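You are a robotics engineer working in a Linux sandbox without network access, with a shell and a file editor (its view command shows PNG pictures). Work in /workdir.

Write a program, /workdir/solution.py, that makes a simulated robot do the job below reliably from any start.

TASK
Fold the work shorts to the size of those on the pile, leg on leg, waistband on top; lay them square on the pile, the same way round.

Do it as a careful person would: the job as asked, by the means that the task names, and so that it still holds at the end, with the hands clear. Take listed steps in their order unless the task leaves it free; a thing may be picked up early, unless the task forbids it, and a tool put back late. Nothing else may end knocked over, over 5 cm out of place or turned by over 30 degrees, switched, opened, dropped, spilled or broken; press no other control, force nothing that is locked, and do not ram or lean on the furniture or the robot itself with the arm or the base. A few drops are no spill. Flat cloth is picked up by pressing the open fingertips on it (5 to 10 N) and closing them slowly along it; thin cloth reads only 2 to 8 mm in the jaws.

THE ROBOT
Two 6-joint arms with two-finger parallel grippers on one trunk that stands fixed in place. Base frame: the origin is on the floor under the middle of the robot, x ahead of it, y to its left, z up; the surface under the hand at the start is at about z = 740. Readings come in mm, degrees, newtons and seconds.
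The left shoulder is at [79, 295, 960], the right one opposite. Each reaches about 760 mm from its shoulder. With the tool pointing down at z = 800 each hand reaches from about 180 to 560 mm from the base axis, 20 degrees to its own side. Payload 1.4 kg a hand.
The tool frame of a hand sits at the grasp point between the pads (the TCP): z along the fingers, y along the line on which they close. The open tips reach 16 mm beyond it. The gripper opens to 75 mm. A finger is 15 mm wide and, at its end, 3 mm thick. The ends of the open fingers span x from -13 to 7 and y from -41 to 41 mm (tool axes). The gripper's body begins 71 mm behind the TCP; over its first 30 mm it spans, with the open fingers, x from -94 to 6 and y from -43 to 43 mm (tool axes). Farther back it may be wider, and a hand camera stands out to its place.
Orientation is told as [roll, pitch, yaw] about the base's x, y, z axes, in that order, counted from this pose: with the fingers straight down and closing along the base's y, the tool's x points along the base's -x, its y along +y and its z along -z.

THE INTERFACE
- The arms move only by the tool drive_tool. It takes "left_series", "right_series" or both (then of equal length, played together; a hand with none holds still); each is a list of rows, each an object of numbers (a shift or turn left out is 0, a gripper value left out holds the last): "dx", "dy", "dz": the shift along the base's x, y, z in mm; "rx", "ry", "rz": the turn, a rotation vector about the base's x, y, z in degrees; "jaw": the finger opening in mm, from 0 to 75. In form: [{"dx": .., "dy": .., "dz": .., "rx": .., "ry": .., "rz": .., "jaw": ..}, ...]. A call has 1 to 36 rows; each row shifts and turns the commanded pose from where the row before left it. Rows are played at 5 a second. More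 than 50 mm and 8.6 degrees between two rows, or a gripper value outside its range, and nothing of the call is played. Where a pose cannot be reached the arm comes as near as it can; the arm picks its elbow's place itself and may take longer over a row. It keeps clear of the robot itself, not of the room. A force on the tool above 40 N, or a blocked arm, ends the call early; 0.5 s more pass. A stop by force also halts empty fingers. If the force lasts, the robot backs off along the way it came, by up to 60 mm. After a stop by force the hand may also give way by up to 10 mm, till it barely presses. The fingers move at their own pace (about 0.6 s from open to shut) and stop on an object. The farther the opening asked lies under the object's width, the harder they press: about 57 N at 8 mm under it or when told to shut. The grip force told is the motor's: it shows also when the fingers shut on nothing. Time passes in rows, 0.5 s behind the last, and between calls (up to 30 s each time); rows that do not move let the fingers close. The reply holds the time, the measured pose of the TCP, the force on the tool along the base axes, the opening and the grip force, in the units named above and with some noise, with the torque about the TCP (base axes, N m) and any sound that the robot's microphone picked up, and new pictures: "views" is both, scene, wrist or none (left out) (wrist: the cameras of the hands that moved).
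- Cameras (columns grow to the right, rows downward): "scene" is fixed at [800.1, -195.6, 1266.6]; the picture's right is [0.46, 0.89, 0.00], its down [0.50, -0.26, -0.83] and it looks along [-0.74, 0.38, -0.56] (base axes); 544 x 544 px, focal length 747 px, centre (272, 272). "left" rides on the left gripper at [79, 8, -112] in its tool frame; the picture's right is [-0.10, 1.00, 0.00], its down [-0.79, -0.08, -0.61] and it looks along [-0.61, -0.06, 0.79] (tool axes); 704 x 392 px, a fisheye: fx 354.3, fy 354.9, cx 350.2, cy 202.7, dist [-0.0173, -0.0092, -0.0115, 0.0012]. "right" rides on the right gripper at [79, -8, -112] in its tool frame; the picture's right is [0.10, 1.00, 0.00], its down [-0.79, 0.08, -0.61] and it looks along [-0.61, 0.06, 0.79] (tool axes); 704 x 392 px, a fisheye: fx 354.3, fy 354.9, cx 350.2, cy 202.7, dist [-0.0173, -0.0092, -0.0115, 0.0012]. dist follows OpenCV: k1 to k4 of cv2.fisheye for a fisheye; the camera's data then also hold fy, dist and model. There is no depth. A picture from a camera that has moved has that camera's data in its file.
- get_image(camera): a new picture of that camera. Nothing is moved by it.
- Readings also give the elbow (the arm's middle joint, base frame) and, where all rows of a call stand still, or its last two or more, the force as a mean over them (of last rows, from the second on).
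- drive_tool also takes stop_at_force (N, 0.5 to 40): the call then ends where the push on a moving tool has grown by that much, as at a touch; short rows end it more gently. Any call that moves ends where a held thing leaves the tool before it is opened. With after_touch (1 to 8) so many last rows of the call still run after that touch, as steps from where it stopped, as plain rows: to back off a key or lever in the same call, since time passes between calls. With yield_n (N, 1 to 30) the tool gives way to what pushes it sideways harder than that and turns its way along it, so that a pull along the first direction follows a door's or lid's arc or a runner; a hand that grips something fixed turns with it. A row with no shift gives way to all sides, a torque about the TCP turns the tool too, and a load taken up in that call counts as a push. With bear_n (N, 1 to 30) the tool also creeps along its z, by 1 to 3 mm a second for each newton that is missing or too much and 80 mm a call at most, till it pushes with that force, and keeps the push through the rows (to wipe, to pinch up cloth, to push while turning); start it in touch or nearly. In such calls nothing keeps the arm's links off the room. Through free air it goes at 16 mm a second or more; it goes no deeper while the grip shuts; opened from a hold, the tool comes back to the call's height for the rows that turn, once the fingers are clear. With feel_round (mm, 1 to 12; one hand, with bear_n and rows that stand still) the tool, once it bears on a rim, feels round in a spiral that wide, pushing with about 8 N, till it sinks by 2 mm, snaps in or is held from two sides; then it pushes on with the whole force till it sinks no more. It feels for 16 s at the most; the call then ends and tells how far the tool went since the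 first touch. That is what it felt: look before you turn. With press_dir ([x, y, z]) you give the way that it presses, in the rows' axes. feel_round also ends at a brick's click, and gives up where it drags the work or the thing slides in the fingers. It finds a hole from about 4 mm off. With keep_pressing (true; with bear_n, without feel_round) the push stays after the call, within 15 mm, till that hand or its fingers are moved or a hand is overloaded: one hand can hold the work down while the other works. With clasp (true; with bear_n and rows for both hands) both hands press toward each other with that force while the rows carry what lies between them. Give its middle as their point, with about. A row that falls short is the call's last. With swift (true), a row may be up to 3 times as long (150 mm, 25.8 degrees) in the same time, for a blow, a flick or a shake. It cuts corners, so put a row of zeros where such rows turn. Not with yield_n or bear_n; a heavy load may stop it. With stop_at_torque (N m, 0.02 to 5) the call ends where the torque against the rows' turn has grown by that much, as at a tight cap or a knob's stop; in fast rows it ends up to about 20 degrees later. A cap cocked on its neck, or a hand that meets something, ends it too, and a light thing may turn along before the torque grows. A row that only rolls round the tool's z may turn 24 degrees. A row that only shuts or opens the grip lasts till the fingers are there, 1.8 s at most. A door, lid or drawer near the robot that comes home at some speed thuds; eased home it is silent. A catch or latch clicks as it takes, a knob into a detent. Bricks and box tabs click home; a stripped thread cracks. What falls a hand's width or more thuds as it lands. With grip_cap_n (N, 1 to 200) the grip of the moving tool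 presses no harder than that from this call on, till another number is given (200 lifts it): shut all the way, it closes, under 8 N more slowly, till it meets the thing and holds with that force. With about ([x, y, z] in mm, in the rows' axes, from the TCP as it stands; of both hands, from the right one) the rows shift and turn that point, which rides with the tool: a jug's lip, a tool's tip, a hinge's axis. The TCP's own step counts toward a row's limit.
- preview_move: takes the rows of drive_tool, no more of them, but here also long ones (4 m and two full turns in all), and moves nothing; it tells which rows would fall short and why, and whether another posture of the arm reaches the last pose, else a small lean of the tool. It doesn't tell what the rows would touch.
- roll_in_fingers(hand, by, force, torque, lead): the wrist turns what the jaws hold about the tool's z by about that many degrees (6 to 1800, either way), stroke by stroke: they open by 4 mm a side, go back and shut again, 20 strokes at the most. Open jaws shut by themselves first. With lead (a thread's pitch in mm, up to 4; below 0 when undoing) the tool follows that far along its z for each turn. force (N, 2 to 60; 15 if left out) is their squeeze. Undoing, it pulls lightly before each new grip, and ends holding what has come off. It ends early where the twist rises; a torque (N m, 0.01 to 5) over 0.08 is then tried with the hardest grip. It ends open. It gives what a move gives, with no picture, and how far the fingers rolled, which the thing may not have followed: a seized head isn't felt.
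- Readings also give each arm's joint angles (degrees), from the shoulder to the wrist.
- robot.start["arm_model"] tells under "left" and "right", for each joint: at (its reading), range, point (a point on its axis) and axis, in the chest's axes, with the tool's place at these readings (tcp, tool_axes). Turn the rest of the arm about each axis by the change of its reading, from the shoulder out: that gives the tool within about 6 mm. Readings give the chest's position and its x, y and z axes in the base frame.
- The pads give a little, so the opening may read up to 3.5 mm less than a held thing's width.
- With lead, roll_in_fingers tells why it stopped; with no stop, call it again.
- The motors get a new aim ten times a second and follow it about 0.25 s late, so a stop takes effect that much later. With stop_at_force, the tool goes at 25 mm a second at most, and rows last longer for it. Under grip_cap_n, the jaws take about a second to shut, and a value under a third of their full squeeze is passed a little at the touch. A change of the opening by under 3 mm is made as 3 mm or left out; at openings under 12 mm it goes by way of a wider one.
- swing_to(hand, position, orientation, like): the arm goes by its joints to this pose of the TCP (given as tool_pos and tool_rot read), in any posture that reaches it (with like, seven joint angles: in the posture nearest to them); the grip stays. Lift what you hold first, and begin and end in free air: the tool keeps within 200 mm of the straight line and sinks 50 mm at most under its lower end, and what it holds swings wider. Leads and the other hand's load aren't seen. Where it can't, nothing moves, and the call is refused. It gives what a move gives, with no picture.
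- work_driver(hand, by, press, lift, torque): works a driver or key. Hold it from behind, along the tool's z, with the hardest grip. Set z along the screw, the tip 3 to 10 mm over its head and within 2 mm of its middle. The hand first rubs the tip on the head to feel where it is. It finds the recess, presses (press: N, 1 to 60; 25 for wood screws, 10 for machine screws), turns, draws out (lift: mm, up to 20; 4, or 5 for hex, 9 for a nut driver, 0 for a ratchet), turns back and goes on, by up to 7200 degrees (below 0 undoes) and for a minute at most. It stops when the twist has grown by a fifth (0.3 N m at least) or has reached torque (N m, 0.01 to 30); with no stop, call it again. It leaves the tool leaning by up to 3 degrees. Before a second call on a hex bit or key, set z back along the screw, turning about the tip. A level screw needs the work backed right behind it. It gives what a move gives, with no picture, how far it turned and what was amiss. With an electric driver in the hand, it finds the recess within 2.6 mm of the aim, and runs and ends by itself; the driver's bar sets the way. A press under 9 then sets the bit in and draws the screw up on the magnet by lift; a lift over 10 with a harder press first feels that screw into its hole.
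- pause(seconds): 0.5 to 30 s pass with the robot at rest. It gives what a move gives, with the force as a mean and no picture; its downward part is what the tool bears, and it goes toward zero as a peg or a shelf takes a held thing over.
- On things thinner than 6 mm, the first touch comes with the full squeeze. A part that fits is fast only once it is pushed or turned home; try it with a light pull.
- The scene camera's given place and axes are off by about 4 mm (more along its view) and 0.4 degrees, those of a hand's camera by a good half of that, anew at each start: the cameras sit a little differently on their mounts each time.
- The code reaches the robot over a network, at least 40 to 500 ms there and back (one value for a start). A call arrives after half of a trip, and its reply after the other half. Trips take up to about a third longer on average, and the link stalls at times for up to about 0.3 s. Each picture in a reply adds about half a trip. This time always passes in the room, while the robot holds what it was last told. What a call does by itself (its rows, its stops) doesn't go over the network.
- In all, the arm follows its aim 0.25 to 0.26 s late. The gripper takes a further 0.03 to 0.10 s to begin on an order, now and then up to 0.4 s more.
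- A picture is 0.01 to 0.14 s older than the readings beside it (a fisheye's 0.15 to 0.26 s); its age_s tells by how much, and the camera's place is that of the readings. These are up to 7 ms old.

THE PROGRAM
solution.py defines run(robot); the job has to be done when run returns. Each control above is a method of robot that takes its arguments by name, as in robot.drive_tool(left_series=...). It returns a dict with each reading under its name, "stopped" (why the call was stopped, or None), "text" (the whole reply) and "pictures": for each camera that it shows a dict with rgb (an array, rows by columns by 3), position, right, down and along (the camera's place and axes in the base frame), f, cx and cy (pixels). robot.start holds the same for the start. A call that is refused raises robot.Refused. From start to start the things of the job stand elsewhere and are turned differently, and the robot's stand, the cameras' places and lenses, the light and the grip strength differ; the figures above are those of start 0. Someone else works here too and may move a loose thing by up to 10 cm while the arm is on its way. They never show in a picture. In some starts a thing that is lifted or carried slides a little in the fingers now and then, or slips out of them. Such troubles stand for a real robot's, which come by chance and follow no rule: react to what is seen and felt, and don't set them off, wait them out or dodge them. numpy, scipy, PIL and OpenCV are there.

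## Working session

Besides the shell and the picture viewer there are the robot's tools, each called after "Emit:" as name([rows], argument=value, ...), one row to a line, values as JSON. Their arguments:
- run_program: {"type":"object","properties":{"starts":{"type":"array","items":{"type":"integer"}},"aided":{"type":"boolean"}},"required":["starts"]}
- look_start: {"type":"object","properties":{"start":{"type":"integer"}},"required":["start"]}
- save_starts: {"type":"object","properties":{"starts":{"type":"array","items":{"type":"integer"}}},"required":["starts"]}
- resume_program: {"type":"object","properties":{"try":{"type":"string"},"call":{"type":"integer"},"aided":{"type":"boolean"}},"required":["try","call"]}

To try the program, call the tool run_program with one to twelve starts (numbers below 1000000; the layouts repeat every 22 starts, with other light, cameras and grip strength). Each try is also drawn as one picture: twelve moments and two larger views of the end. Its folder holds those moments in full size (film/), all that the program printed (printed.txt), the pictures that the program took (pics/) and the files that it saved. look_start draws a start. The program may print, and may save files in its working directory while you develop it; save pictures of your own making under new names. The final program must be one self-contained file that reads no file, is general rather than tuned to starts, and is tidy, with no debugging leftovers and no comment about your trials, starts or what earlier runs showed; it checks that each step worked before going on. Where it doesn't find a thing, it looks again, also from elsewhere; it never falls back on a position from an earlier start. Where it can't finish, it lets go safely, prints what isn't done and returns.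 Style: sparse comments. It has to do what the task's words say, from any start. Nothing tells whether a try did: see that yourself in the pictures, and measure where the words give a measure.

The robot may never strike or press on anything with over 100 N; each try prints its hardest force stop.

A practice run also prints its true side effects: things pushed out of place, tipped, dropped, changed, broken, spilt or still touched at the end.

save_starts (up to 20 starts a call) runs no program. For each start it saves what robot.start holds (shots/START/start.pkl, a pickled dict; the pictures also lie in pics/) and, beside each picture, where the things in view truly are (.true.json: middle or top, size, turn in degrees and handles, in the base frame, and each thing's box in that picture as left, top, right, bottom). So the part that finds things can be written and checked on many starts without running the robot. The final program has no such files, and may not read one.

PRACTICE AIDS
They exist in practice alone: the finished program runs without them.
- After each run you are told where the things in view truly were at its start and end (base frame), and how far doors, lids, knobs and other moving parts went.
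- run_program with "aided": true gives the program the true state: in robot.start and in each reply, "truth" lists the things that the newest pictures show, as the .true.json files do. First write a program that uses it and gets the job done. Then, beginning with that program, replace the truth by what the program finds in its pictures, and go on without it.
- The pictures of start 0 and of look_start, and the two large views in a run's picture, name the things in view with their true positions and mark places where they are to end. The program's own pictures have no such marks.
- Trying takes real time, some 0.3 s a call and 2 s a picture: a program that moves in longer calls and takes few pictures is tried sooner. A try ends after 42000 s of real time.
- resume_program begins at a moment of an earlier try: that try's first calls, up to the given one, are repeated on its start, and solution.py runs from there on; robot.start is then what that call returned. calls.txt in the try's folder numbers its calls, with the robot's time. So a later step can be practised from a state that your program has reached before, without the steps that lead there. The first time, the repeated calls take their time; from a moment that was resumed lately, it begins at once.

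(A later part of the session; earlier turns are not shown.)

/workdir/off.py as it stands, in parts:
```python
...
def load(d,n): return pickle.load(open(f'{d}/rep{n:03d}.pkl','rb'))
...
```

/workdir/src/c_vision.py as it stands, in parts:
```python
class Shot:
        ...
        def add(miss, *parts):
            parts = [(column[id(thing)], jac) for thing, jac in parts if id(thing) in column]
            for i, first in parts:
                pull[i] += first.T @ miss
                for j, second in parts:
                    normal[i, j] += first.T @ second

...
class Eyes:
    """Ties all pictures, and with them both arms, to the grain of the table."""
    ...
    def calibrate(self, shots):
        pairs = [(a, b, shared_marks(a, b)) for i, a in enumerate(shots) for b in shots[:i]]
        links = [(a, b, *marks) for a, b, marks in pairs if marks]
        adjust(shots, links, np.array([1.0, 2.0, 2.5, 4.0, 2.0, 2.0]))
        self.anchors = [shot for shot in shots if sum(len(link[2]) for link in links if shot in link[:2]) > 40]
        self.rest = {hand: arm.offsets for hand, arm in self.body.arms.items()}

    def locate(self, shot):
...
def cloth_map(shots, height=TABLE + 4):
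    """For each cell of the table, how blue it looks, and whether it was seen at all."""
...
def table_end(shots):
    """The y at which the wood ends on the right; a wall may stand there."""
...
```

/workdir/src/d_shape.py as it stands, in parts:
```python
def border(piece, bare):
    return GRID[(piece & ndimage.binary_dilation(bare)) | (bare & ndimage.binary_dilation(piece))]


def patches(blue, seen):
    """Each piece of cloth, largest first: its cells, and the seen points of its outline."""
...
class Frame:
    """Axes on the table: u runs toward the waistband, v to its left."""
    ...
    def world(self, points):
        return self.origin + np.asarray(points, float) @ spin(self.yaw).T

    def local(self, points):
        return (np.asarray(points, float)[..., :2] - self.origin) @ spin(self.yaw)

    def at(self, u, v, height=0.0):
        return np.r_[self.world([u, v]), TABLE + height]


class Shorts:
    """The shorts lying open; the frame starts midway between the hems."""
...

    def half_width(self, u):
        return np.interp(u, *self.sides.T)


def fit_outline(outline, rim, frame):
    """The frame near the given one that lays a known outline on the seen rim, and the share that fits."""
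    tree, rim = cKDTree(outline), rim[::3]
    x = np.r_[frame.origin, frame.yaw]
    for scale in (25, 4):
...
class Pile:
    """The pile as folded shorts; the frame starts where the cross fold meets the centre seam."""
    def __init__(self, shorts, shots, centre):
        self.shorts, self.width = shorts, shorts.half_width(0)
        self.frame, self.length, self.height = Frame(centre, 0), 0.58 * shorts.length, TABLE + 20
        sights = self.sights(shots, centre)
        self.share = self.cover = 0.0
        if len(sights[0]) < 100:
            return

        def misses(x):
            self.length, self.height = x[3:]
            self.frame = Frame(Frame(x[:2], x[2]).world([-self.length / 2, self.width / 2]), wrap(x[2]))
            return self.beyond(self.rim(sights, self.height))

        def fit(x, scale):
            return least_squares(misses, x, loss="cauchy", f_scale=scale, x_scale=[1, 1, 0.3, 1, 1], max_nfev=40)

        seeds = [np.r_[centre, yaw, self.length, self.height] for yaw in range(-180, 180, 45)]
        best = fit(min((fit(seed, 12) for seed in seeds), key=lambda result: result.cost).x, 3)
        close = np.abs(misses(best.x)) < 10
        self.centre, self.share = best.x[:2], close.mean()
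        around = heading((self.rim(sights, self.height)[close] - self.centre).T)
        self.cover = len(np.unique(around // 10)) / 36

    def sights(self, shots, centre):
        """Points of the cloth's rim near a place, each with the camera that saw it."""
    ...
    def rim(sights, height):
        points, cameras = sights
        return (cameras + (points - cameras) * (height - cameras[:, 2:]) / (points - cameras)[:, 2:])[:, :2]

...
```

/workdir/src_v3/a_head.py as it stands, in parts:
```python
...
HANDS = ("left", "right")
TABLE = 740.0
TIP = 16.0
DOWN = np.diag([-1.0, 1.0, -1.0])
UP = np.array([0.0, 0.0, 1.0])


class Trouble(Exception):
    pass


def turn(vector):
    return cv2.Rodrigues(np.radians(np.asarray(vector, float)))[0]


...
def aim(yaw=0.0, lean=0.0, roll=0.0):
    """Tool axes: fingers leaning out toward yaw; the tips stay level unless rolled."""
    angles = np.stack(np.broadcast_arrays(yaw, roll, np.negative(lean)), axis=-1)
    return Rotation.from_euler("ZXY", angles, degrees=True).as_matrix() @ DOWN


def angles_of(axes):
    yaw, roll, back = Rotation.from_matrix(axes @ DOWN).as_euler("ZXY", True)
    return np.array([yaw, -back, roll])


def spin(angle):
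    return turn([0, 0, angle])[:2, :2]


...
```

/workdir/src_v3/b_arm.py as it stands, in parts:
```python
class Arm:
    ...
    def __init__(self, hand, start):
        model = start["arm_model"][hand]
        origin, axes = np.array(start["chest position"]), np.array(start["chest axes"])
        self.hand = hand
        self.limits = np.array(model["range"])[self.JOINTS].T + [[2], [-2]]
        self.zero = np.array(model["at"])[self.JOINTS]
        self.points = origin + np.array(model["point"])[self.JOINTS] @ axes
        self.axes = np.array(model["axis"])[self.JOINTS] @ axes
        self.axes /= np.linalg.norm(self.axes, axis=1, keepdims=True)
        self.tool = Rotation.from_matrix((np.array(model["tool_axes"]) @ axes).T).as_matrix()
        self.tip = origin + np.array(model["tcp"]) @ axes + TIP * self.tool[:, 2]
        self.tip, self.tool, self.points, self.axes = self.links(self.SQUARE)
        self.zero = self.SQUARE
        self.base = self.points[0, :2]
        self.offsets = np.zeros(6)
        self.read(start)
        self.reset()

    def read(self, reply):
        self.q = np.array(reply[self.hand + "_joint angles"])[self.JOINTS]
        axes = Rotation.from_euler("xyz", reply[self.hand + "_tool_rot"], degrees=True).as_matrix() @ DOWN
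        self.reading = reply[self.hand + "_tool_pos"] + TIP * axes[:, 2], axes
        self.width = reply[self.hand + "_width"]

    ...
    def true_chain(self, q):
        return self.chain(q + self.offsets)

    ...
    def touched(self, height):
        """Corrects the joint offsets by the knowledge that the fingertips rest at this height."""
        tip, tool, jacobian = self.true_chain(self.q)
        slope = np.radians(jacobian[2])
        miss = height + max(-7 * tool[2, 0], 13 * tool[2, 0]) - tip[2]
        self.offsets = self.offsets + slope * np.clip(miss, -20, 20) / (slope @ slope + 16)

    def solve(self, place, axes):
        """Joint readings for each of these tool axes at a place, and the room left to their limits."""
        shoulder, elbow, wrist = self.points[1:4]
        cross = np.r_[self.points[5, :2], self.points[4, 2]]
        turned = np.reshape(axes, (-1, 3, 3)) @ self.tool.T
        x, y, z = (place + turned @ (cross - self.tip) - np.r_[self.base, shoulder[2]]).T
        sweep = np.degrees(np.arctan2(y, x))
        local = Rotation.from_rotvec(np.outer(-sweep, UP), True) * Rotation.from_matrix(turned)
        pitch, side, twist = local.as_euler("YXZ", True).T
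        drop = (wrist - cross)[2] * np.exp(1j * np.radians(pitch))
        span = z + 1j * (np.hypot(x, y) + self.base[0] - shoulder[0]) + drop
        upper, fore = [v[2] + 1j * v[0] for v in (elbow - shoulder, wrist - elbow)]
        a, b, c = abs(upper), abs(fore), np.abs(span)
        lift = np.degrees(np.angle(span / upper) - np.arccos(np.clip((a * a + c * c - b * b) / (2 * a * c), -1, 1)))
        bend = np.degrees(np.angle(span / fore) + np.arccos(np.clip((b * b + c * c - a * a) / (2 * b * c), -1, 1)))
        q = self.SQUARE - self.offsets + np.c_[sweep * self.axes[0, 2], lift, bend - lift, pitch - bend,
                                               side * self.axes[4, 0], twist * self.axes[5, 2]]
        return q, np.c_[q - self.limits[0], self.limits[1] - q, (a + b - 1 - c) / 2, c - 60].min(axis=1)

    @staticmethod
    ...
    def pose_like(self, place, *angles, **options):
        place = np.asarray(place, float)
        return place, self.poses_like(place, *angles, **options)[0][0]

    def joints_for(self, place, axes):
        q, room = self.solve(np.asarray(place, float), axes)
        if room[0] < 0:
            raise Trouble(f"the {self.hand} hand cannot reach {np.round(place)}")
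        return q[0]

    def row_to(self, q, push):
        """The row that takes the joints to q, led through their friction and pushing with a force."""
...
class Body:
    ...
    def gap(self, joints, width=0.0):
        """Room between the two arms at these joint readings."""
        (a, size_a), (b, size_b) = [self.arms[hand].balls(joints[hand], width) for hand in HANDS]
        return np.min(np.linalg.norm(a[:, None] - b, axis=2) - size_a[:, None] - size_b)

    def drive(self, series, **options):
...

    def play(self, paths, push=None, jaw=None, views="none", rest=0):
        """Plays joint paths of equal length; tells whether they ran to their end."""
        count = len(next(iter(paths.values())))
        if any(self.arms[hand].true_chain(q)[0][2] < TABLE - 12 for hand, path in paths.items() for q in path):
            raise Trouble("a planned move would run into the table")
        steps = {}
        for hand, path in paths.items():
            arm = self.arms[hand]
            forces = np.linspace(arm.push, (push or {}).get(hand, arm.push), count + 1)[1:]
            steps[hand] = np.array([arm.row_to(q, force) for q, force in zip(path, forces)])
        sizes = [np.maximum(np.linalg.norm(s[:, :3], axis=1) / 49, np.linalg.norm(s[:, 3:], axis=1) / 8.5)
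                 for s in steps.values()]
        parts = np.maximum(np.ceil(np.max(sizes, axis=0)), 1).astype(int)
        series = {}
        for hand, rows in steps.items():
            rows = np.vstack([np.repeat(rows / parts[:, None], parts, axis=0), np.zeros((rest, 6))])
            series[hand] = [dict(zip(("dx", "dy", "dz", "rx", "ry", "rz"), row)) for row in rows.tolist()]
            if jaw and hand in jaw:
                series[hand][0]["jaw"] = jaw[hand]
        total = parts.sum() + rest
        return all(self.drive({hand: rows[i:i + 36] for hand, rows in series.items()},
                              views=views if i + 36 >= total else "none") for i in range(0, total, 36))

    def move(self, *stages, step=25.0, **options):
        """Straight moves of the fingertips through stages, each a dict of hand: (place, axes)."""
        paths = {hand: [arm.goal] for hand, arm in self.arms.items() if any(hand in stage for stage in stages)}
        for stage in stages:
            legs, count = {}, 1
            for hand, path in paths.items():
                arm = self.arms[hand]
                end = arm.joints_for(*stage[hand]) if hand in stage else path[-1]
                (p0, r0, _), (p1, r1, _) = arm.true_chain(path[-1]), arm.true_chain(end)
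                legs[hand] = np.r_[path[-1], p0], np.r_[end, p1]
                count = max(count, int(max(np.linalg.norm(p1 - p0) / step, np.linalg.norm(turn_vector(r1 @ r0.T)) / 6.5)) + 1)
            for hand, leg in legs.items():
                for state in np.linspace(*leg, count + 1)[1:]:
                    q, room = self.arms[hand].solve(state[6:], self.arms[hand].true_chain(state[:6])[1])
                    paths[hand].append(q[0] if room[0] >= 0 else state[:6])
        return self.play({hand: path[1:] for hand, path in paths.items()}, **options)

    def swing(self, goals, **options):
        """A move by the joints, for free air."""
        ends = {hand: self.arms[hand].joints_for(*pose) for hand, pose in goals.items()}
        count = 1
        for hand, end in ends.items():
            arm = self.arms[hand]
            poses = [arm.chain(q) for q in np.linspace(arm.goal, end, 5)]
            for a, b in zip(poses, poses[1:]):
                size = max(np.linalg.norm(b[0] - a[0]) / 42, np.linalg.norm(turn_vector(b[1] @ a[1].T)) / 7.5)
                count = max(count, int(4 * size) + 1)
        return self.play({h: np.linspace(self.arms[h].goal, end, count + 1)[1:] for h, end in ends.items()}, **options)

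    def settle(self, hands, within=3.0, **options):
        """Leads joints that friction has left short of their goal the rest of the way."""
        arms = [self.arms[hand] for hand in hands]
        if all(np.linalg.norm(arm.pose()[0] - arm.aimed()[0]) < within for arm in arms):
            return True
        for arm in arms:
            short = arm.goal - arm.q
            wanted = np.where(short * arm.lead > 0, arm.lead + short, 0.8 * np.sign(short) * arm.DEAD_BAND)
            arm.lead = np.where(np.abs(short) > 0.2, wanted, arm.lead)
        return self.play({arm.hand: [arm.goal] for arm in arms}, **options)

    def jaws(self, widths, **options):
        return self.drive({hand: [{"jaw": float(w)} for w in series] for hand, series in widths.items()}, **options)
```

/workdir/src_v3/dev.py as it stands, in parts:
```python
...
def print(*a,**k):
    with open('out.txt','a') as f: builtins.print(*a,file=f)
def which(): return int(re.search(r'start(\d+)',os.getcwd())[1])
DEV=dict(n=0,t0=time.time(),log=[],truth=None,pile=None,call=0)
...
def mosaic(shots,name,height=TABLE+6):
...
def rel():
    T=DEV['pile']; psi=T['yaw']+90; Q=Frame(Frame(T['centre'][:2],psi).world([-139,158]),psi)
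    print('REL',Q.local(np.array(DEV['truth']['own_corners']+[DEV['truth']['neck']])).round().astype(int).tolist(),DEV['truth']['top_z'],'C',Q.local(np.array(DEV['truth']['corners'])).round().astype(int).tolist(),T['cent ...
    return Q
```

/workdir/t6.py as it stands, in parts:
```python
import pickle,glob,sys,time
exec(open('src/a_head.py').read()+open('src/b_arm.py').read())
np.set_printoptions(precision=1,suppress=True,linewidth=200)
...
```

```bash
cd /workdir && python3 - <<'E'
p='src/a_head.py'; s=open(p).read()
s=s.replace('''TIP = 16.0
''','''TIP = 16.0
OPEN = 75.0
''')
s=s.replace('''class Trouble(Exception):
    pass
''','''class Trouble(Exception):
    """The job cannot go on."""


class Again(Trouble):
    """A step came to nothing and left the hands empty; it may be begun anew."""
''')
s+='''def raised(poses, rise):
    return {hand: (place + rise * UP, axes) for hand, (place, axes) in poses.items()}


'''
open(p,'w').write(s)

p='src/b_arm.py'; s=open(p).read()
s=s.replace('''        self.offsets = np.zeros(6)
        self.read(start)''','''        self.offsets = np.zeros(6)
        self.wall = -np.inf
        self.read(start)''')
s=s.replace('''        return q, np.c_[q - self.limits[0], self.limits[1] - q, (a + b - 1 - c) / 2, c - 60].min(axis=1)
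''','''        to_wall = self.base[1] + y + np.minimum(drop.imag * np.sin(np.radians(sweep)), 0) - self.wall
        return q, np.c_[q - self.limits[0], self.limits[1] - q, (a + b - 1 - c) / 2, c - 60, (to_wall - 100) / 3].min(axis=1)
''')
a=s.index('    def play(self'); b=s.index('    def move(self')
s=s[:a]+'''    def send(self, paths, push, jaw=None, views="none", rest=0):
        """Drives joint paths of equal length; tells whether they ran to their end."""
        steps = {}
        for hand, path in paths.items():
            arm = self.arms[hand]
            forces = np.linspace(arm.push, push[hand], len(path) + 1)[1:]
            steps[hand] = np.array([arm.row_to(q, force) for q, force in zip(path, forces)])
        sizes = [np.maximum(np.linalg.norm(s[:, :3], axis=1) / 49, np.linalg.norm(s[:, 3:], axis=1) / 8.5)
                 for s in steps.values()]
        parts = np.maximum(np.ceil(np.max(sizes, axis=0)), 1).astype(int)
        series = {}
        for hand, rows in steps.items():
            rows = np.vstack([np.repeat(rows / parts[:, None], parts, axis=0), np.zeros((rest, 6))])
            series[hand] = [dict(zip(("dx", "dy", "dz", "rx", "ry", "rz"), row)) for row in rows.tolist()]
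            if jaw is not None:
                series[hand][0]["jaw"] = float(jaw)
        total = parts.sum() + rest
        return all(self.drive({hand: rows[i:i + 36] for hand, rows in series.items()},
                              views=views if i + 36 >= total else "none") for i in range(0, total, 36))

    def play(self, paths, push=None, **options):
        """Plays joint paths to their end while the hands' push goes over to the given force."""
        if any(self.arms[hand].true_chain(q)[0][2] < TABLE - 12 for hand, path in paths.items() for q in path):
            raise Trouble("a planned move would run into the table")
        push = {hand: self.arms[hand].push if push is None else push for hand in paths}
        for _ in range(3):
            if self.send(paths, push, **options):
                return
            if self.reply["stopped"] and "left the tool" not in self.reply["stopped"]:
                raise Trouble(self.reply["stopped"])
            away = sum(np.abs(np.array(path) - self.arms[hand].q).sum(axis=1) for hand, path in paths.items())
            paths = {hand: path[min(away.argmin() + 1, len(path) - 1):] for hand, path in paths.items()}
        raise Trouble("the arms fall short of a planned move")

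'''+s[b:]
s=s.replace("        return self.play({hand: path[1:]","        self.play({hand: path[1:]")
s=s.replace("        return self.play({h: np.linspace","        self.play({h: np.linspace")
s=s.replace('''within for arm in arms):
            return True''','''within for arm in arms):
            return''')
s=s.replace("        return self.play({arm.hand: [arm.goal] for arm in arms}, **options)","        self.play({arm.hand: [arm.goal] for arm in arms})")
s=s.replace("def settle(self, hands, within=3.0, **options):","def settle(self, hands, within=3.0):")
a=s.index('    def jaws(self')
s=s[:a]+'''    def press(self, hands, force):
        self.play({hand: [self.arms[hand].goal] * 3 for hand in hands}, push=-force * UP)

    def jaws(self, hands, widths):
        self.drive({hand: [{"jaw": float(width)} for width in widths] for hand in hands})


'''
open(p,'w').write(s)

p='src/d_shape.py'; s=open(p).read()
s=s.replace('''    def half_width(self, u):
        return np.interp(u, *self.sides.T)
''','''    def half_width(self, u):
        return np.interp(u, *self.sides.T)

    def between_legs(self, u):
        """Middle and width of the gap between the legs."""
        v = self.rim[(np.abs(self.rim[:, 0] - u) < 8) & (np.abs(self.rim[:, 1]) < 100), 1]
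        return (v.mean(), 2 * v.std()) if len(v) > 8 else (0.0, 0.0)
''')
s=s.replace('''            return least_squares(misses, x, loss="cauchy", f_scale=scale, x_scale=[1, 1, 0.3, 1, 1], max_nfev=40)
''','''            return least_squares(misses, x, bounds=(x - leeway, x + leeway), loss="cauchy", f_scale=scale,
                                 x_scale=[1, 1, 0.3, 1, 1], max_nfev=40)
''').replace("def fit(x, scale):","def fit(x, leeway, scale):")
s=s.replace('''        best = fit(min((fit(seed, 12) for seed in seeds), key=lambda result: result.cost).x, 3)
''','''        rough = min((fit(seed, [120, 120, 40, 5, 1], 12) for seed in seeds), key=lambda result: result.cost)
        best = fit(rough.x, [30, 30, 15, 40, 40], 3)
''')
open(p,'w').write(s)
E
cat > src/e_job.py <<'E'
class Landing:
    """How the shorts, hanging by their cross fold, come to lie on the pile.

    They are laid along a line that the left arm can follow, swung square about the left hand,
    and drawn home by the right hand alone where the pile lies beyond the left one.
    """

    RUN, REACH, SLANT = 290.0, 752.0, 50.0
    SPOT = np.array([35.0, -38.0])

    def __init__(self, arms, pile, span):
        self.yaw, self.top = pile.frame.yaw, pile.height + 11 - TABLE
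        home, choices = pile.frame.world(self.SPOT), []
        for draw in (0, 60, 90, 120, 150, 180, 210, 240):
            spot = home + spin(self.yaw + self.SLANT) @ [draw, 0]
            for slew in range(0, 56, 2):
                line = Frame(spot, self.yaw + slew)
                ends = ("left", [0, 0]), ("left", [self.RUN, 0]), ("right", [self.RUN, -span])
                if all(np.linalg.norm(line.world(end) - arms[hand].base) < self.REACH for hand, end in ends):
                    choices.append((slew + draw / 8 + max(slew - 30, 0) + max(255 - spot[0], 0), draw, slew))
                    break
        if not choices:
            raise Trouble("the pile is out of reach")
        _, self.draw, self.slew = min(choices)
        self.spot = home + spin(self.yaw + self.SLANT) @ [self.draw, 0]
        # The cloth trails the hands, so they swing a little past square.
        self.over = min(self.slew / 3.6, 8) * np.interp(self.draw, [0, 130], [1, 0.55])


class Job:
    SURVEY = [((520, 200, 935), -20, 20), ((300, 450, 960), -5, -8), ((310, 230, 960), -95, 0)]
    HEM_GRIP, WAIST_GRIP, HOVER = 62.0, 33.0, 45.0
    SKEW, SPLAY, OFF = 10.0, 0.0, -5.0

    def __init__(self, robot):
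        self.body = Body(robot)
        self.arms, self.eyes = self.body.arms, Eyes(self.body)
        self.left_to_do = "the shorts are neither folded nor on the pile"

    def run(self):
        self.survey()
        self.persist(self.fold_lengthwise, self.find_open)
        self.find_halved()
        self.left_to_do = "the shorts lie leg on leg but are not folded across or on the pile"
        self.persist(self.fold_across, self.find_halved)
        self.inspect()

    def persist(self, step, find):
        for attempt in range(3):
            try:
                return step(attempt)
            except Again as reason:
                print(f"Once more: {reason}.")
                find()
        step(3)

    # Looking

    def pictures(self):
        return [self.eyes.locate(shot) for shot in self.eyes.shots()]

    def look(self, *stations):
        shots = []
        for station in stations:
            poses = {hand: self.arms[hand].pose_like(*view, width=OPEN) for hand, view in station.items()}
            self.body.swing(poses, jaw=14, views="both", rest=1)
            shots += self.pictures()
        return shots

    def look_over(self, centre, attempt):
        x, y = np.clip(centre, [400, -120], [500, 150]) + np.multiply(attempt, [-15, 0])
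        side, z = 200 + 35 * attempt, 975 + 20 * attempt
        return self.look({"left": ((x + 45, y + side, z), -28, 0), "right": ((x + 45, y - side, z), 28, 0)},
                         {"left": ((x - 110, y + side, z), -88, -8), "right": ((x - 110, y - side - 30, z), 88, -8)})

    def look_at_pile(self, attempt=0):
        x, y = max(self.pile_centre[0], 300) + 20 * attempt, self.pile_centre[1]
        places = [(x, max(y + side, self.arms["right"].wall + 200), 990 + 20 * attempt) for side in (120, -50)]
        shots = self.look(*({"right": (place, -90, -25)} for place in places))
        return [shot for shot in shots if shot.arm is self.arms["right"]]

    def survey(self):
        shots = self.eyes.shots()
        for (x, y, z), yaw, lean in self.SURVEY:
            self.body.swing({"left": ((x, y, z), aim(yaw, lean)), "right": ((x, -y, z), aim(-yaw, lean))},
                            views="both" if y > 400 else "wrist", rest=1)
            shots += self.eyes.shots()
        self.eyes.calibrate(shots)
        self.arms["right"].wall = table_end(shots)
        pieces = patches(*cloth_map(shots))
        if len(pieces) < 2:
            shots = self.look_over((450, 120), 1) + self.look_over((450, -120), 2)
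            pieces = patches(*cloth_map(shots))
        if len(pieces) < 2:
            raise Trouble("the shorts and their pile are not both to be seen")
        self.centre, self.pile_centre = (cells.mean(axis=0) for cells, _ in pieces[:2])
        self.shorts = None
        self.find_open(shots)

    def find_open(self, shots=()):
        for attempt in range(3):
            pieces = patches(*cloth_map(shots or self.look_over(self.centre, attempt)))
            shots = ()
            if not pieces:
                continue
            cells, self.rim = pieces[0]
            self.centre, self.lie = cells.mean(axis=0), Shorts(cells, self.rim)
            if self.lie.even > 0.5:
                self.shorts = self.shorts or self.lie
                return
        raise Trouble("the shorts are not seen to lie open and flat")

    def find_halved(self):
        shorts = self.shorts
        seam = np.arange(shorts.crotch, shorts.length)
        outline = np.vstack([shorts.rim[shorts.rim[:, 1] < 0], np.c_[seam, 0 * seam]])
        for attempt in range(3):
            centre = self.half.world(outline.mean(axis=0))
            pieces = patches(*cloth_map(self.look_over(centre, attempt)))
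            if not pieces:
                continue
            cells, self.rim = min(pieces, key=lambda piece: np.linalg.norm(piece[0].mean(axis=0) - centre))
            guess = Frame(self.half.origin + cells.mean(axis=0) - centre, self.half.yaw)
            self.half, self.share = fit_outline(outline, self.rim, guess)
            if self.share > 0.7:
                return
        raise Trouble("the legs do not lie on each other")

    def find_pile(self):
        for attempt in range(3):
            shots = self.look_at_pile(attempt)
            centres = [cells.mean(axis=0) for cells, _ in patches(*cloth_map(shots, TABLE + 20))]
            if not centres:
                continue
            self.pile_centre = min(centres, key=lambda centre: np.linalg.norm(centre - self.pile_centre))
            self.pile = Pile(self.shorts, shots, self.pile_centre)
            if self.pile.share > 0.75 and self.pile.cover > 0.8:
                return
        raise Trouble("the pile's edges are not to be made out")

    # Gripping

    def grip_pose(self, hand, place, yaw, lean=0.0, width=OPEN):
        return self.arms[hand].pose_like(place, yaw, lean, width=width, costs=(4, 1, 0), rise=self.HOVER)

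    def approach(self, poses, others=None):
        """Hovers over the grips and makes sure that the cloth still lies where it was seen."""
        high = {hand: self.arms[hand].pose_like(place + [0, 50 if hand == "left" else -50, 130], *angles_of(axes) * [1, 0.7, 1],
                                                width=OPEN) for hand, (place, axes) in poses.items()}
        self.body.swing({**high, **(others or {})}, jaw=OPEN)
        self.body.swing(raised(poses, self.HOVER), views="both", rest=1)
        blue, seen = cloth_map(self.pictures())
        away = cKDTree(self.rim).query(border(blue > 0, seen & (blue <= 0)))[0]
        self.away = away[away < 110]
        if len(self.away) > 150 and np.percentile(self.away, 45) > 12:
            self.body.swing(high)
            raise Again("the shorts have been moved")

    def pinch(self, poses, width, force):
        """Presses the open fingertips on the cloth, closes them along it and lifts it a little."""
        body = self.body
        body.move(raised(poses, 18), step=15, jaw=width)
        body.settle(poses)
        body.move(poses, step=6, push=-2 * UP)
        body.press(poses, force)
        body.jaws(poses, np.r_[np.linspace(width, 14, 4)[1:], 0, 0])
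        for hand in poses:
            self.arms[hand].touched(TABLE)
        grips = {hand: (self.arms[hand].pose()[0], axes) for hand, (_, axes) in poses.items()}
        body.move(raised(grips, 30), step=10, push=1.5 * UP)
        return grips

    def holds(self, hands, least):
        return all(least < self.arms[hand].width < 13 for hand in hands)

    def make_sure(self, grips, hands, least):
        """Spreads the cloth out again unless these hands have all of its layers."""
        if self.holds(hands, least):
            return
        for hand, pose in grips.items():
            self.body.move({hand: pose}, step=8, push=-2 * UP)
            if self.holds([hand], 1):
                self.body.press([hand], 7)
            self.body.jaws([hand], [20, 40, 60])
            self.body.move(raised({hand: pose}, self.HOVER), step=15, push=0 * UP)
            self.body.swing({hand: self.arms[hand].pose_like(pose[0] + [0, 90 if hand == "left" else -90, 140], *angles_of(pose[1]))})
        raise Again("the fingers missed some of the cloth")

    def drop_ridge(self, grips):
        self.body.move(raised(grips, 14), step=15, push=0 * UP)
        self.body.jaws(grips, [20, 40])
        self.body.move(raised(grips, 70))

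    # Leg on leg

    def bring_near(self, attempt):
        """Draws the shorts toward the left arm till it reaches their waistband."""
        frame = self.lie.frame
        waist = frame.world([self.shorts.length - self.WAIST_GRIP, 0]) - self.arms["left"].base
        if np.linalg.norm(waist) < 672:
            return False
        way = spin(90 + np.clip(0.4 * (frame.origin[0] - 190), -20, 40))[:, 0]
        far = min(range(0, 300, 5), key=lambda length: max(np.linalg.norm(waist + length * way), 640))
        along, across = way @ spin(frame.yaw)
        u = np.clip(0.45 * self.shorts.length + 250 * along / across, 50, self.shorts.length - 50)
        poses = {"left": self.grip_pose("left", frame.at(u, self.lie.half_width(u) - 42, 2), frame.yaw, width=45)}
        self.approach(poses)
        grips = self.pinch(poses, 45, 8 + 2 * attempt)
        self.make_sure(grips, grips, 1)
        grips = {"left": self.arms["left"].pose_like(grips["left"][0] + np.r_[far * way, 0], *angles_of(poses["left"][1]), rise=70)}
        self.body.move(raised(grips, 25), step=15)
        self.drop_ridge(grips)
        self.centre = self.centre + far * way
        self.find_open()
        return True

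    def left_aside(self):
        return {"left": ((520, max(self.centre[1], 0) + 280, 920), aim(-20, 30))}

    def close_legs(self, attempt):
        """A pinch at the crotch draws the legs together, so that one grip spans both inseams."""
        frame = self.lie.frame
        if self.lie.between_legs(self.HEM_GRIP)[1] < 32:
            return False
        poses = {"right": self.grip_pose("right", frame.at(self.shorts.crotch + 12, 0, 2), frame.yaw)}
        self.approach(poses, self.left_aside())
        self.drop_ridge(self.pinch(poses, OPEN, 8 + 2 * attempt))
        self.find_open()
        return True

    def grip_centre_seam(self, attempt):
        frame, force = self.lie.frame, 8 + 2 * attempt
        middle = self.lie.between_legs(self.HEM_GRIP)[0]
        hem = {"right": self.grip_pose("right", frame.at(self.HEM_GRIP, middle, 2), frame.yaw)}
        waist = {"left": self.grip_pose("left", frame.at(self.shorts.length - self.WAIST_GRIP, self.OFF, 2), frame.yaw, 30)}
        self.approach(hem, self.left_aside())
        grips = self.pinch(hem, 72, force)
        self.make_sure(grips, hem, 2.6)

        # The right wrist leans away to let the left arm pass.
        place, (yaw, lean, _) = grips["right"][0] + 22 * UP, angles_of(hem["right"][1])
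        passing = [self.arms["left"].joints_for(*raised(waist, rise)["left"]) for rise in (0, self.HOVER)]
        for roll in range(0, 41, 8):
            aside = self.arms["right"].pose_like(place, yaw, lean, roll)
            if min(self.body.gap({"left": q, "right": self.arms["right"].joints_for(*aside)}, 40) for q in passing) > 60:
                break
        self.body.move({"right": aside})
        self.body.swing(raised(waist, self.HOVER), views="wrist", rest=1)
        self.pictures()
        grips = {**self.pinch(waist, OPEN, force), **grips}
        self.make_sure(grips, waist, 4 if attempt < 2 else 1)
        return grips, roll

    def fold_lengthwise(self, attempt):
        """Hangs the shorts by their centre seam and lays them down sideways, one leg on the other."""
        for prepare in (self.bring_near, self.close_legs):
            if prepare(attempt):
                prepare(attempt)
        grips, aside = self.grip_centre_seam(attempt)
        span = np.linalg.norm(grips["left"][0] - grips["right"][0]) - 3
        hem = self.shorts.half_width(0) - 70
        waist = self.shorts.half_width(self.shorts.length) - 32

        def held(x, y, yaw, hem_rise, waist_rise, rolls=(0, 0)):
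            line = Frame([x, y], yaw)
            places = line.at(np.sqrt(span ** 2 - (hem_rise - waist_rise) ** 2), 0, waist_rise), line.at(0, 0, hem_rise)
            return {hand: self.arms[hand].pose_like(place, *angles_of(grips[hand][1]) + [yaw - self.lie.frame.yaw, 0, roll],
                                                    costs=(1, 1.5, 0.7)) for hand, place, roll in zip(HANDS, places, rolls)}

        def laid(share, hem_rise, waist_rise, roll=0):
            return held(*first + share * (last - first), hem_rise, waist_rise, (roll, roll))

        first, last = np.array([340.0, -270.0, 33.0]), np.array([245.0, 110.0, 26.0])
        x, y, _ = grips["right"][0]
        self.body.move(held(x + 10, y - 30, self.lie.frame.yaw + 6, 130, 110, (0, aside)),
                       held(x + 40, y - 90, 15, hem + 45, waist + 60, (0, aside)), laid(0, hem + 45, waist + 55), rest=2)
        hanging = self.holds(HANDS, 1)
        self.body.move(laid(0, hem + 22, waist + 30), laid(0.2, hem - 8, waist + 5), step=20)
        self.body.move(laid(0.42, hem - 38, waist - 15), laid(0.62, hem - 82, waist - 38), step=20)
        self.body.move(laid(0.78, hem - 145, waist - 78, -10), laid(0.91, 52, 44, -20), laid(1, 20, 20, -25), step=20, push=0 * UP)
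        self.body.jaws(HANDS, [25, 50])
        self.body.move(laid(1.07, 28, 28, -20), laid(1.1, 100, 100, -10), step=20)
        self.half = Frame(Frame(last[:2], last[2]).world([-self.HEM_GRIP, 60]), last[2] - 5)
        if not hanging:
            print("The shorts slipped from a hand while they hung.")

    # Across, and onto the pile

    def fold_across(self, attempt):
        """Hangs the halved shorts by their cross fold and lays them on the pile, legs first."""
        self.find_pile()
        half, body = self.half, self.body
        legs = self.shorts.length - self.pile.length + 12
        inset = 30 + 5 * attempt
        poses = {"left": self.grip_pose("left", half.at(legs, -inset, 4), half.yaw - 90, 46),
                 "right": self.grip_pose("right", half.at(legs - self.SKEW, inset + 5 - self.shorts.half_width(legs), 4), half.yaw - 90)}
        plan = self.plan = Landing(self.arms, self.pile, np.linalg.norm(poses["left"][0] - poses["right"][0]))
        self.approach(poses)
        grips = self.pinch(poses, OPEN, 9 + 2 * attempt)
        self.make_sure(grips, HANDS, 4)
        span = np.linalg.norm(grips["left"][0] - grips["right"][0]) - 1
        waist, legs = self.shorts.length - legs - 30, legs - 42

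        def held(place, yaw, rise, roll=35):
            line = Frame(place, yaw)
            return {hand: self.arms[hand].pose_like(line.at(0, v, rise), *angles_of(grips[hand][1]) + [yaw - half.yaw, splay, roll],
                                                    width=35, costs=(1.5, 1.5, 0.3))
                    for hand, v, splay in zip(HANDS, (0, -span), (0, self.SPLAY))}

        def laid(run, rise):
            return held(plan.spot + spin(plan.yaw + plan.slew) @ [run, 0], plan.yaw + plan.slew, plan.top + rise)

        place = grips["left"][0][:2]
        body.move(held(place, half.yaw, 150, 5), held(place + [20, -20], half.yaw, waist + 60, 20), step=20, views="both", rest=1)
        body.move(laid(plan.RUN, waist + 28), rest=2, views="both")
        self.left_to_do = "the folded shorts do not lie square on the pile"
        body.move(laid(plan.RUN, waist - 12), laid(250, waist - 42), laid(210, legs - 2), laid(165, legs - 24),
                  laid(120, legs - 52), step=20)
        body.move(laid(70, 80), laid(30, 45), laid(plan.over, 27), step=20, push=0.4 * UP)
        pivot = plan.spot + spin(plan.yaw + plan.slew) @ [plan.over, 0]
        swing = [held(pivot, plan.yaw + angle, plan.top + 27) for angle in np.linspace(plan.slew, -plan.over, 5)[1:]]
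        body.move(*swing, step=12)
        ends = held(pivot, plan.yaw, plan.top + 27)
        if plan.draw:
            self.release("left", swing[-1], [-12, 45, 18], [0, 90, 110])
            back = spin(plan.yaw + plan.SLANT)[:, 0]
            place, axes = ends["right"]
            stages = [{"right": self.arms["right"].pose_like(place - np.r_[length * back, 0] - np.r_[spin(plan.yaw) @ [plan.over + 6, 0], 0],
                                                             *angles_of(axes), width=35, costs=(1, 1, 0.5))}
                      for length in np.linspace(0, plan.draw + 6, 4)[1:]]
            body.move(*stages, step=12, push=np.r_[-back, 0.4])
            ends = stages[-1]
        else:
            body.move(ends, step=12)
            self.release("left", ends, [-12, 45, 18], [0, 90, 110])
        self.release("right", ends, [-35, 0, 22], [-35, 20, 110])

    def release(self, hand, poses, *shifts):
        """Opens a hand and draws it off the fold by shifts along the pile's axes."""
        place, axes = poses[hand]
        self.body.jaws([hand], [20, 35])
        places = place + np.array(shifts) @ turn([0, 0, self.pile.frame.yaw]).T
        self.body.move(*({hand: self.arms[hand].pose_like(spot, *angles_of(axes), width=35, costs=(1, 1, 0.5))} for spot in places),
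                       step=20, push=0 * UP)

    def inspect(self):
        self.body.swing({"left": ((400, 150, 960), aim(-30, 10))})
        shots = self.look_at_pile()
        self.body.swing({"right": ((330, -200, 1000), aim())})
        beyond = self.pile.beyond(self.pile.sights(shots, self.pile_centre)[0])
        self.shots, self.out = shots, np.percentile(beyond, [50, 90, 97, 99])


def run(robot):
    job = Job(robot)
    try:
        job.run()
    except (Trouble, robot.Refused) as trouble:
        print(f"Not done: {job.left_to_do} ({trouble}).")
E
cat > exp.py <<'E'
VAR={}
def after(name,f):
    g=getattr(Job,name)
    def h(s,*a,**k):
        print('>>',name); r=g(s,*a,**k); f(s,r); return r
    setattr(Job,name,h)
def tr(F):
    T=DEV['truth']
    return (F.local(np.array(T['own_corners']+[T['neck']])).round().astype(int).tolist(),T['top_z']) if T else ''
def d_look(s,r): DEV['S']=r
def d_open(s,r):
    L=s.lie; print('OPEN',L.frame.origin,round(L.frame.yaw,1),'len',round(L.length),'crotch',round(L.crotch,1),'even',round(L.even,2),'gap',np.array(L.between_legs(62)),'wall',s.arms['right'].wall,tr(L.frame))
    if DEV.get('S'): mosaic(DEV['S'],'open.png')
def d_half(s,r): print('HALF',s.half.origin,round(s.half.yaw,1),round(s.share,2),tr(s.half)); mosaic(DEV['S'],'half.png')
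def d_pile(s,r):
    p=s.pile; print('PILE',p.centre,round(p.frame.yaw,1),'L',round(p.length),'h',round(p.height),round(p.share,2),round(p.cover,2),DEV['pile'] and (DEV['pile']['centre'],DEV['pile']['yaw']+90))
def d_end(s,r):
    mosaic(s.shots,'end.png',780); print('OUT',s.out,'draw',s.plan.draw,'slew',s.plan.slew,'over',round(s.plan.over,1))
    if DEV['pile']: rel()
after('look_over',d_look); after('find_open',d_open); after('find_halved',d_half); after('find_pile',d_pile); after('inspect',d_end)
after('approach',lambda s,r:print('AWAY',len(s.away),len(s.away) and np.percentile(s.away,[25,45,65])))
after('pinch',lambda s,r:print('GRIP',{h:(p.round().tolist(),angles_of(R).round().tolist(),s.arms[h].width) for h,(p,R) in r.items()}))
after('release',lambda s,r:DEV['pile'] and rel())
_run=run
def run(robot):
    for k,v in VAR.get(which(),{}).items(): setattr(Job if hasattr(Job,k) else Landing,k,v)
    try: _run(robot)
    except Exception:
        import traceback; print(traceback.format_exc()); raise
E
python3 - <<'E'
import json,glob
for k in range(22):
    P=set()
    for f in glob.glob(f'/workdir/shots/{k}/**/*.true.json',recursive=True):
        j=json.load(open(f)); j=j if isinstance(j,list) else j.get('things',j.get('truth'))
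        for t in j:
            if t['name']!='work shorts': P.add((tuple(t['centre']),t['yaw']))
            else: P.add((t['own_corners'][0][0],t['neck'][1]))
    print(k,P)
E
grep -h -o "\[4[0-9.]*, -6[0-9.]*, 7[0-9.]*\].*" runs/*_start1/*.txt | head -3; python3 - <<'E'
import pickle,glob
for f in glob.glob('/workdir/runs/*_start1/rep*.pkl'):
    for t in pickle.load(open(f,'rb')).get('truth') or []:
        if t['name']!='work shorts': print(f,t)
E
```

```text
0 {((338.0, -442.0, 748.0), -102.0), ((331.0, -448.0, 764.0), -99.0), (190.0, 80.0)}
1 {(240.0, -70.0)}
2 {(190.0, -20.0), ((343.0, -507.0, 748.0), -88.0), ((338.0, -514.0, 764.0), -86.0)}
3 {(190.0, -20.0)}
4 {(190.0, -20.0)}
5 {((376.0, -524.0, 748.0), -78.0), (190.0, -20.0), ((372.0, -531.0, 764.0), -76.0)}
6 {((320.0, -429.0, 764.0), -90.0), ((326.0, -423.0, 748.0), -93.0), (190.0, 80.0)}
7 {(190.0, -20.0), ((439.0, -527.0, 748.0), -98.0), ((433.0, -532.0, 764.0), -96.0)}
8 {(190.0, -20.0), ((372.0, -511.0, 764.0), -86.0), ((378.0, -504.0, 748.0), -89.0)}
9 {((443.0, -596.0, 748.0), -96.0), ((437.0, -601.0, 764.0), -93.0), (240.0, -70.0)}
10 {(190.0, -20.0)}
11 {(190.0, -70.0), ((462.0, -575.0, 748.0), -82.0), ((457.0, -582.0, 764.0), -79.0)}
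12 {((361.0, -455.0, 764.0), -94.0), ((367.0, -449.0, 748.0), -96.0), (190.0, 80.0)}
13 {(190.0, -20.0), ((429.0, -529.0, 764.0), -85.0), ((434.0, -523.0, 748.0), -88.0)}
14 {(190.0, -20.0)}
15 {(190.0, -20.0), ((315.0, -536.0, 764.0), -96.0)}
16 {(190.0, -20.0), ((318.0, -520.0, 764.0), -86.0), ((323.0, -513.0, 748.0), -89.0)}
17 {(240.0, 30.0)}
18 {((380.0, -570.0, 748.0), -94.0), ((374.0, -576.0, 764.0), -91.0), (190.0, -70.0)}
19 {((350.0, -551.0, 764.0), -106.0), (190.0, -20.0), ((357.0, -547.0, 748.0), -109.0)}
20 {(190.0, -20.0)}
21 {(190.0, -20.0), ((401.0, -551.0, 748.0), -85.0), ((396.0, -558.0, 764.0), -82.0)}
```

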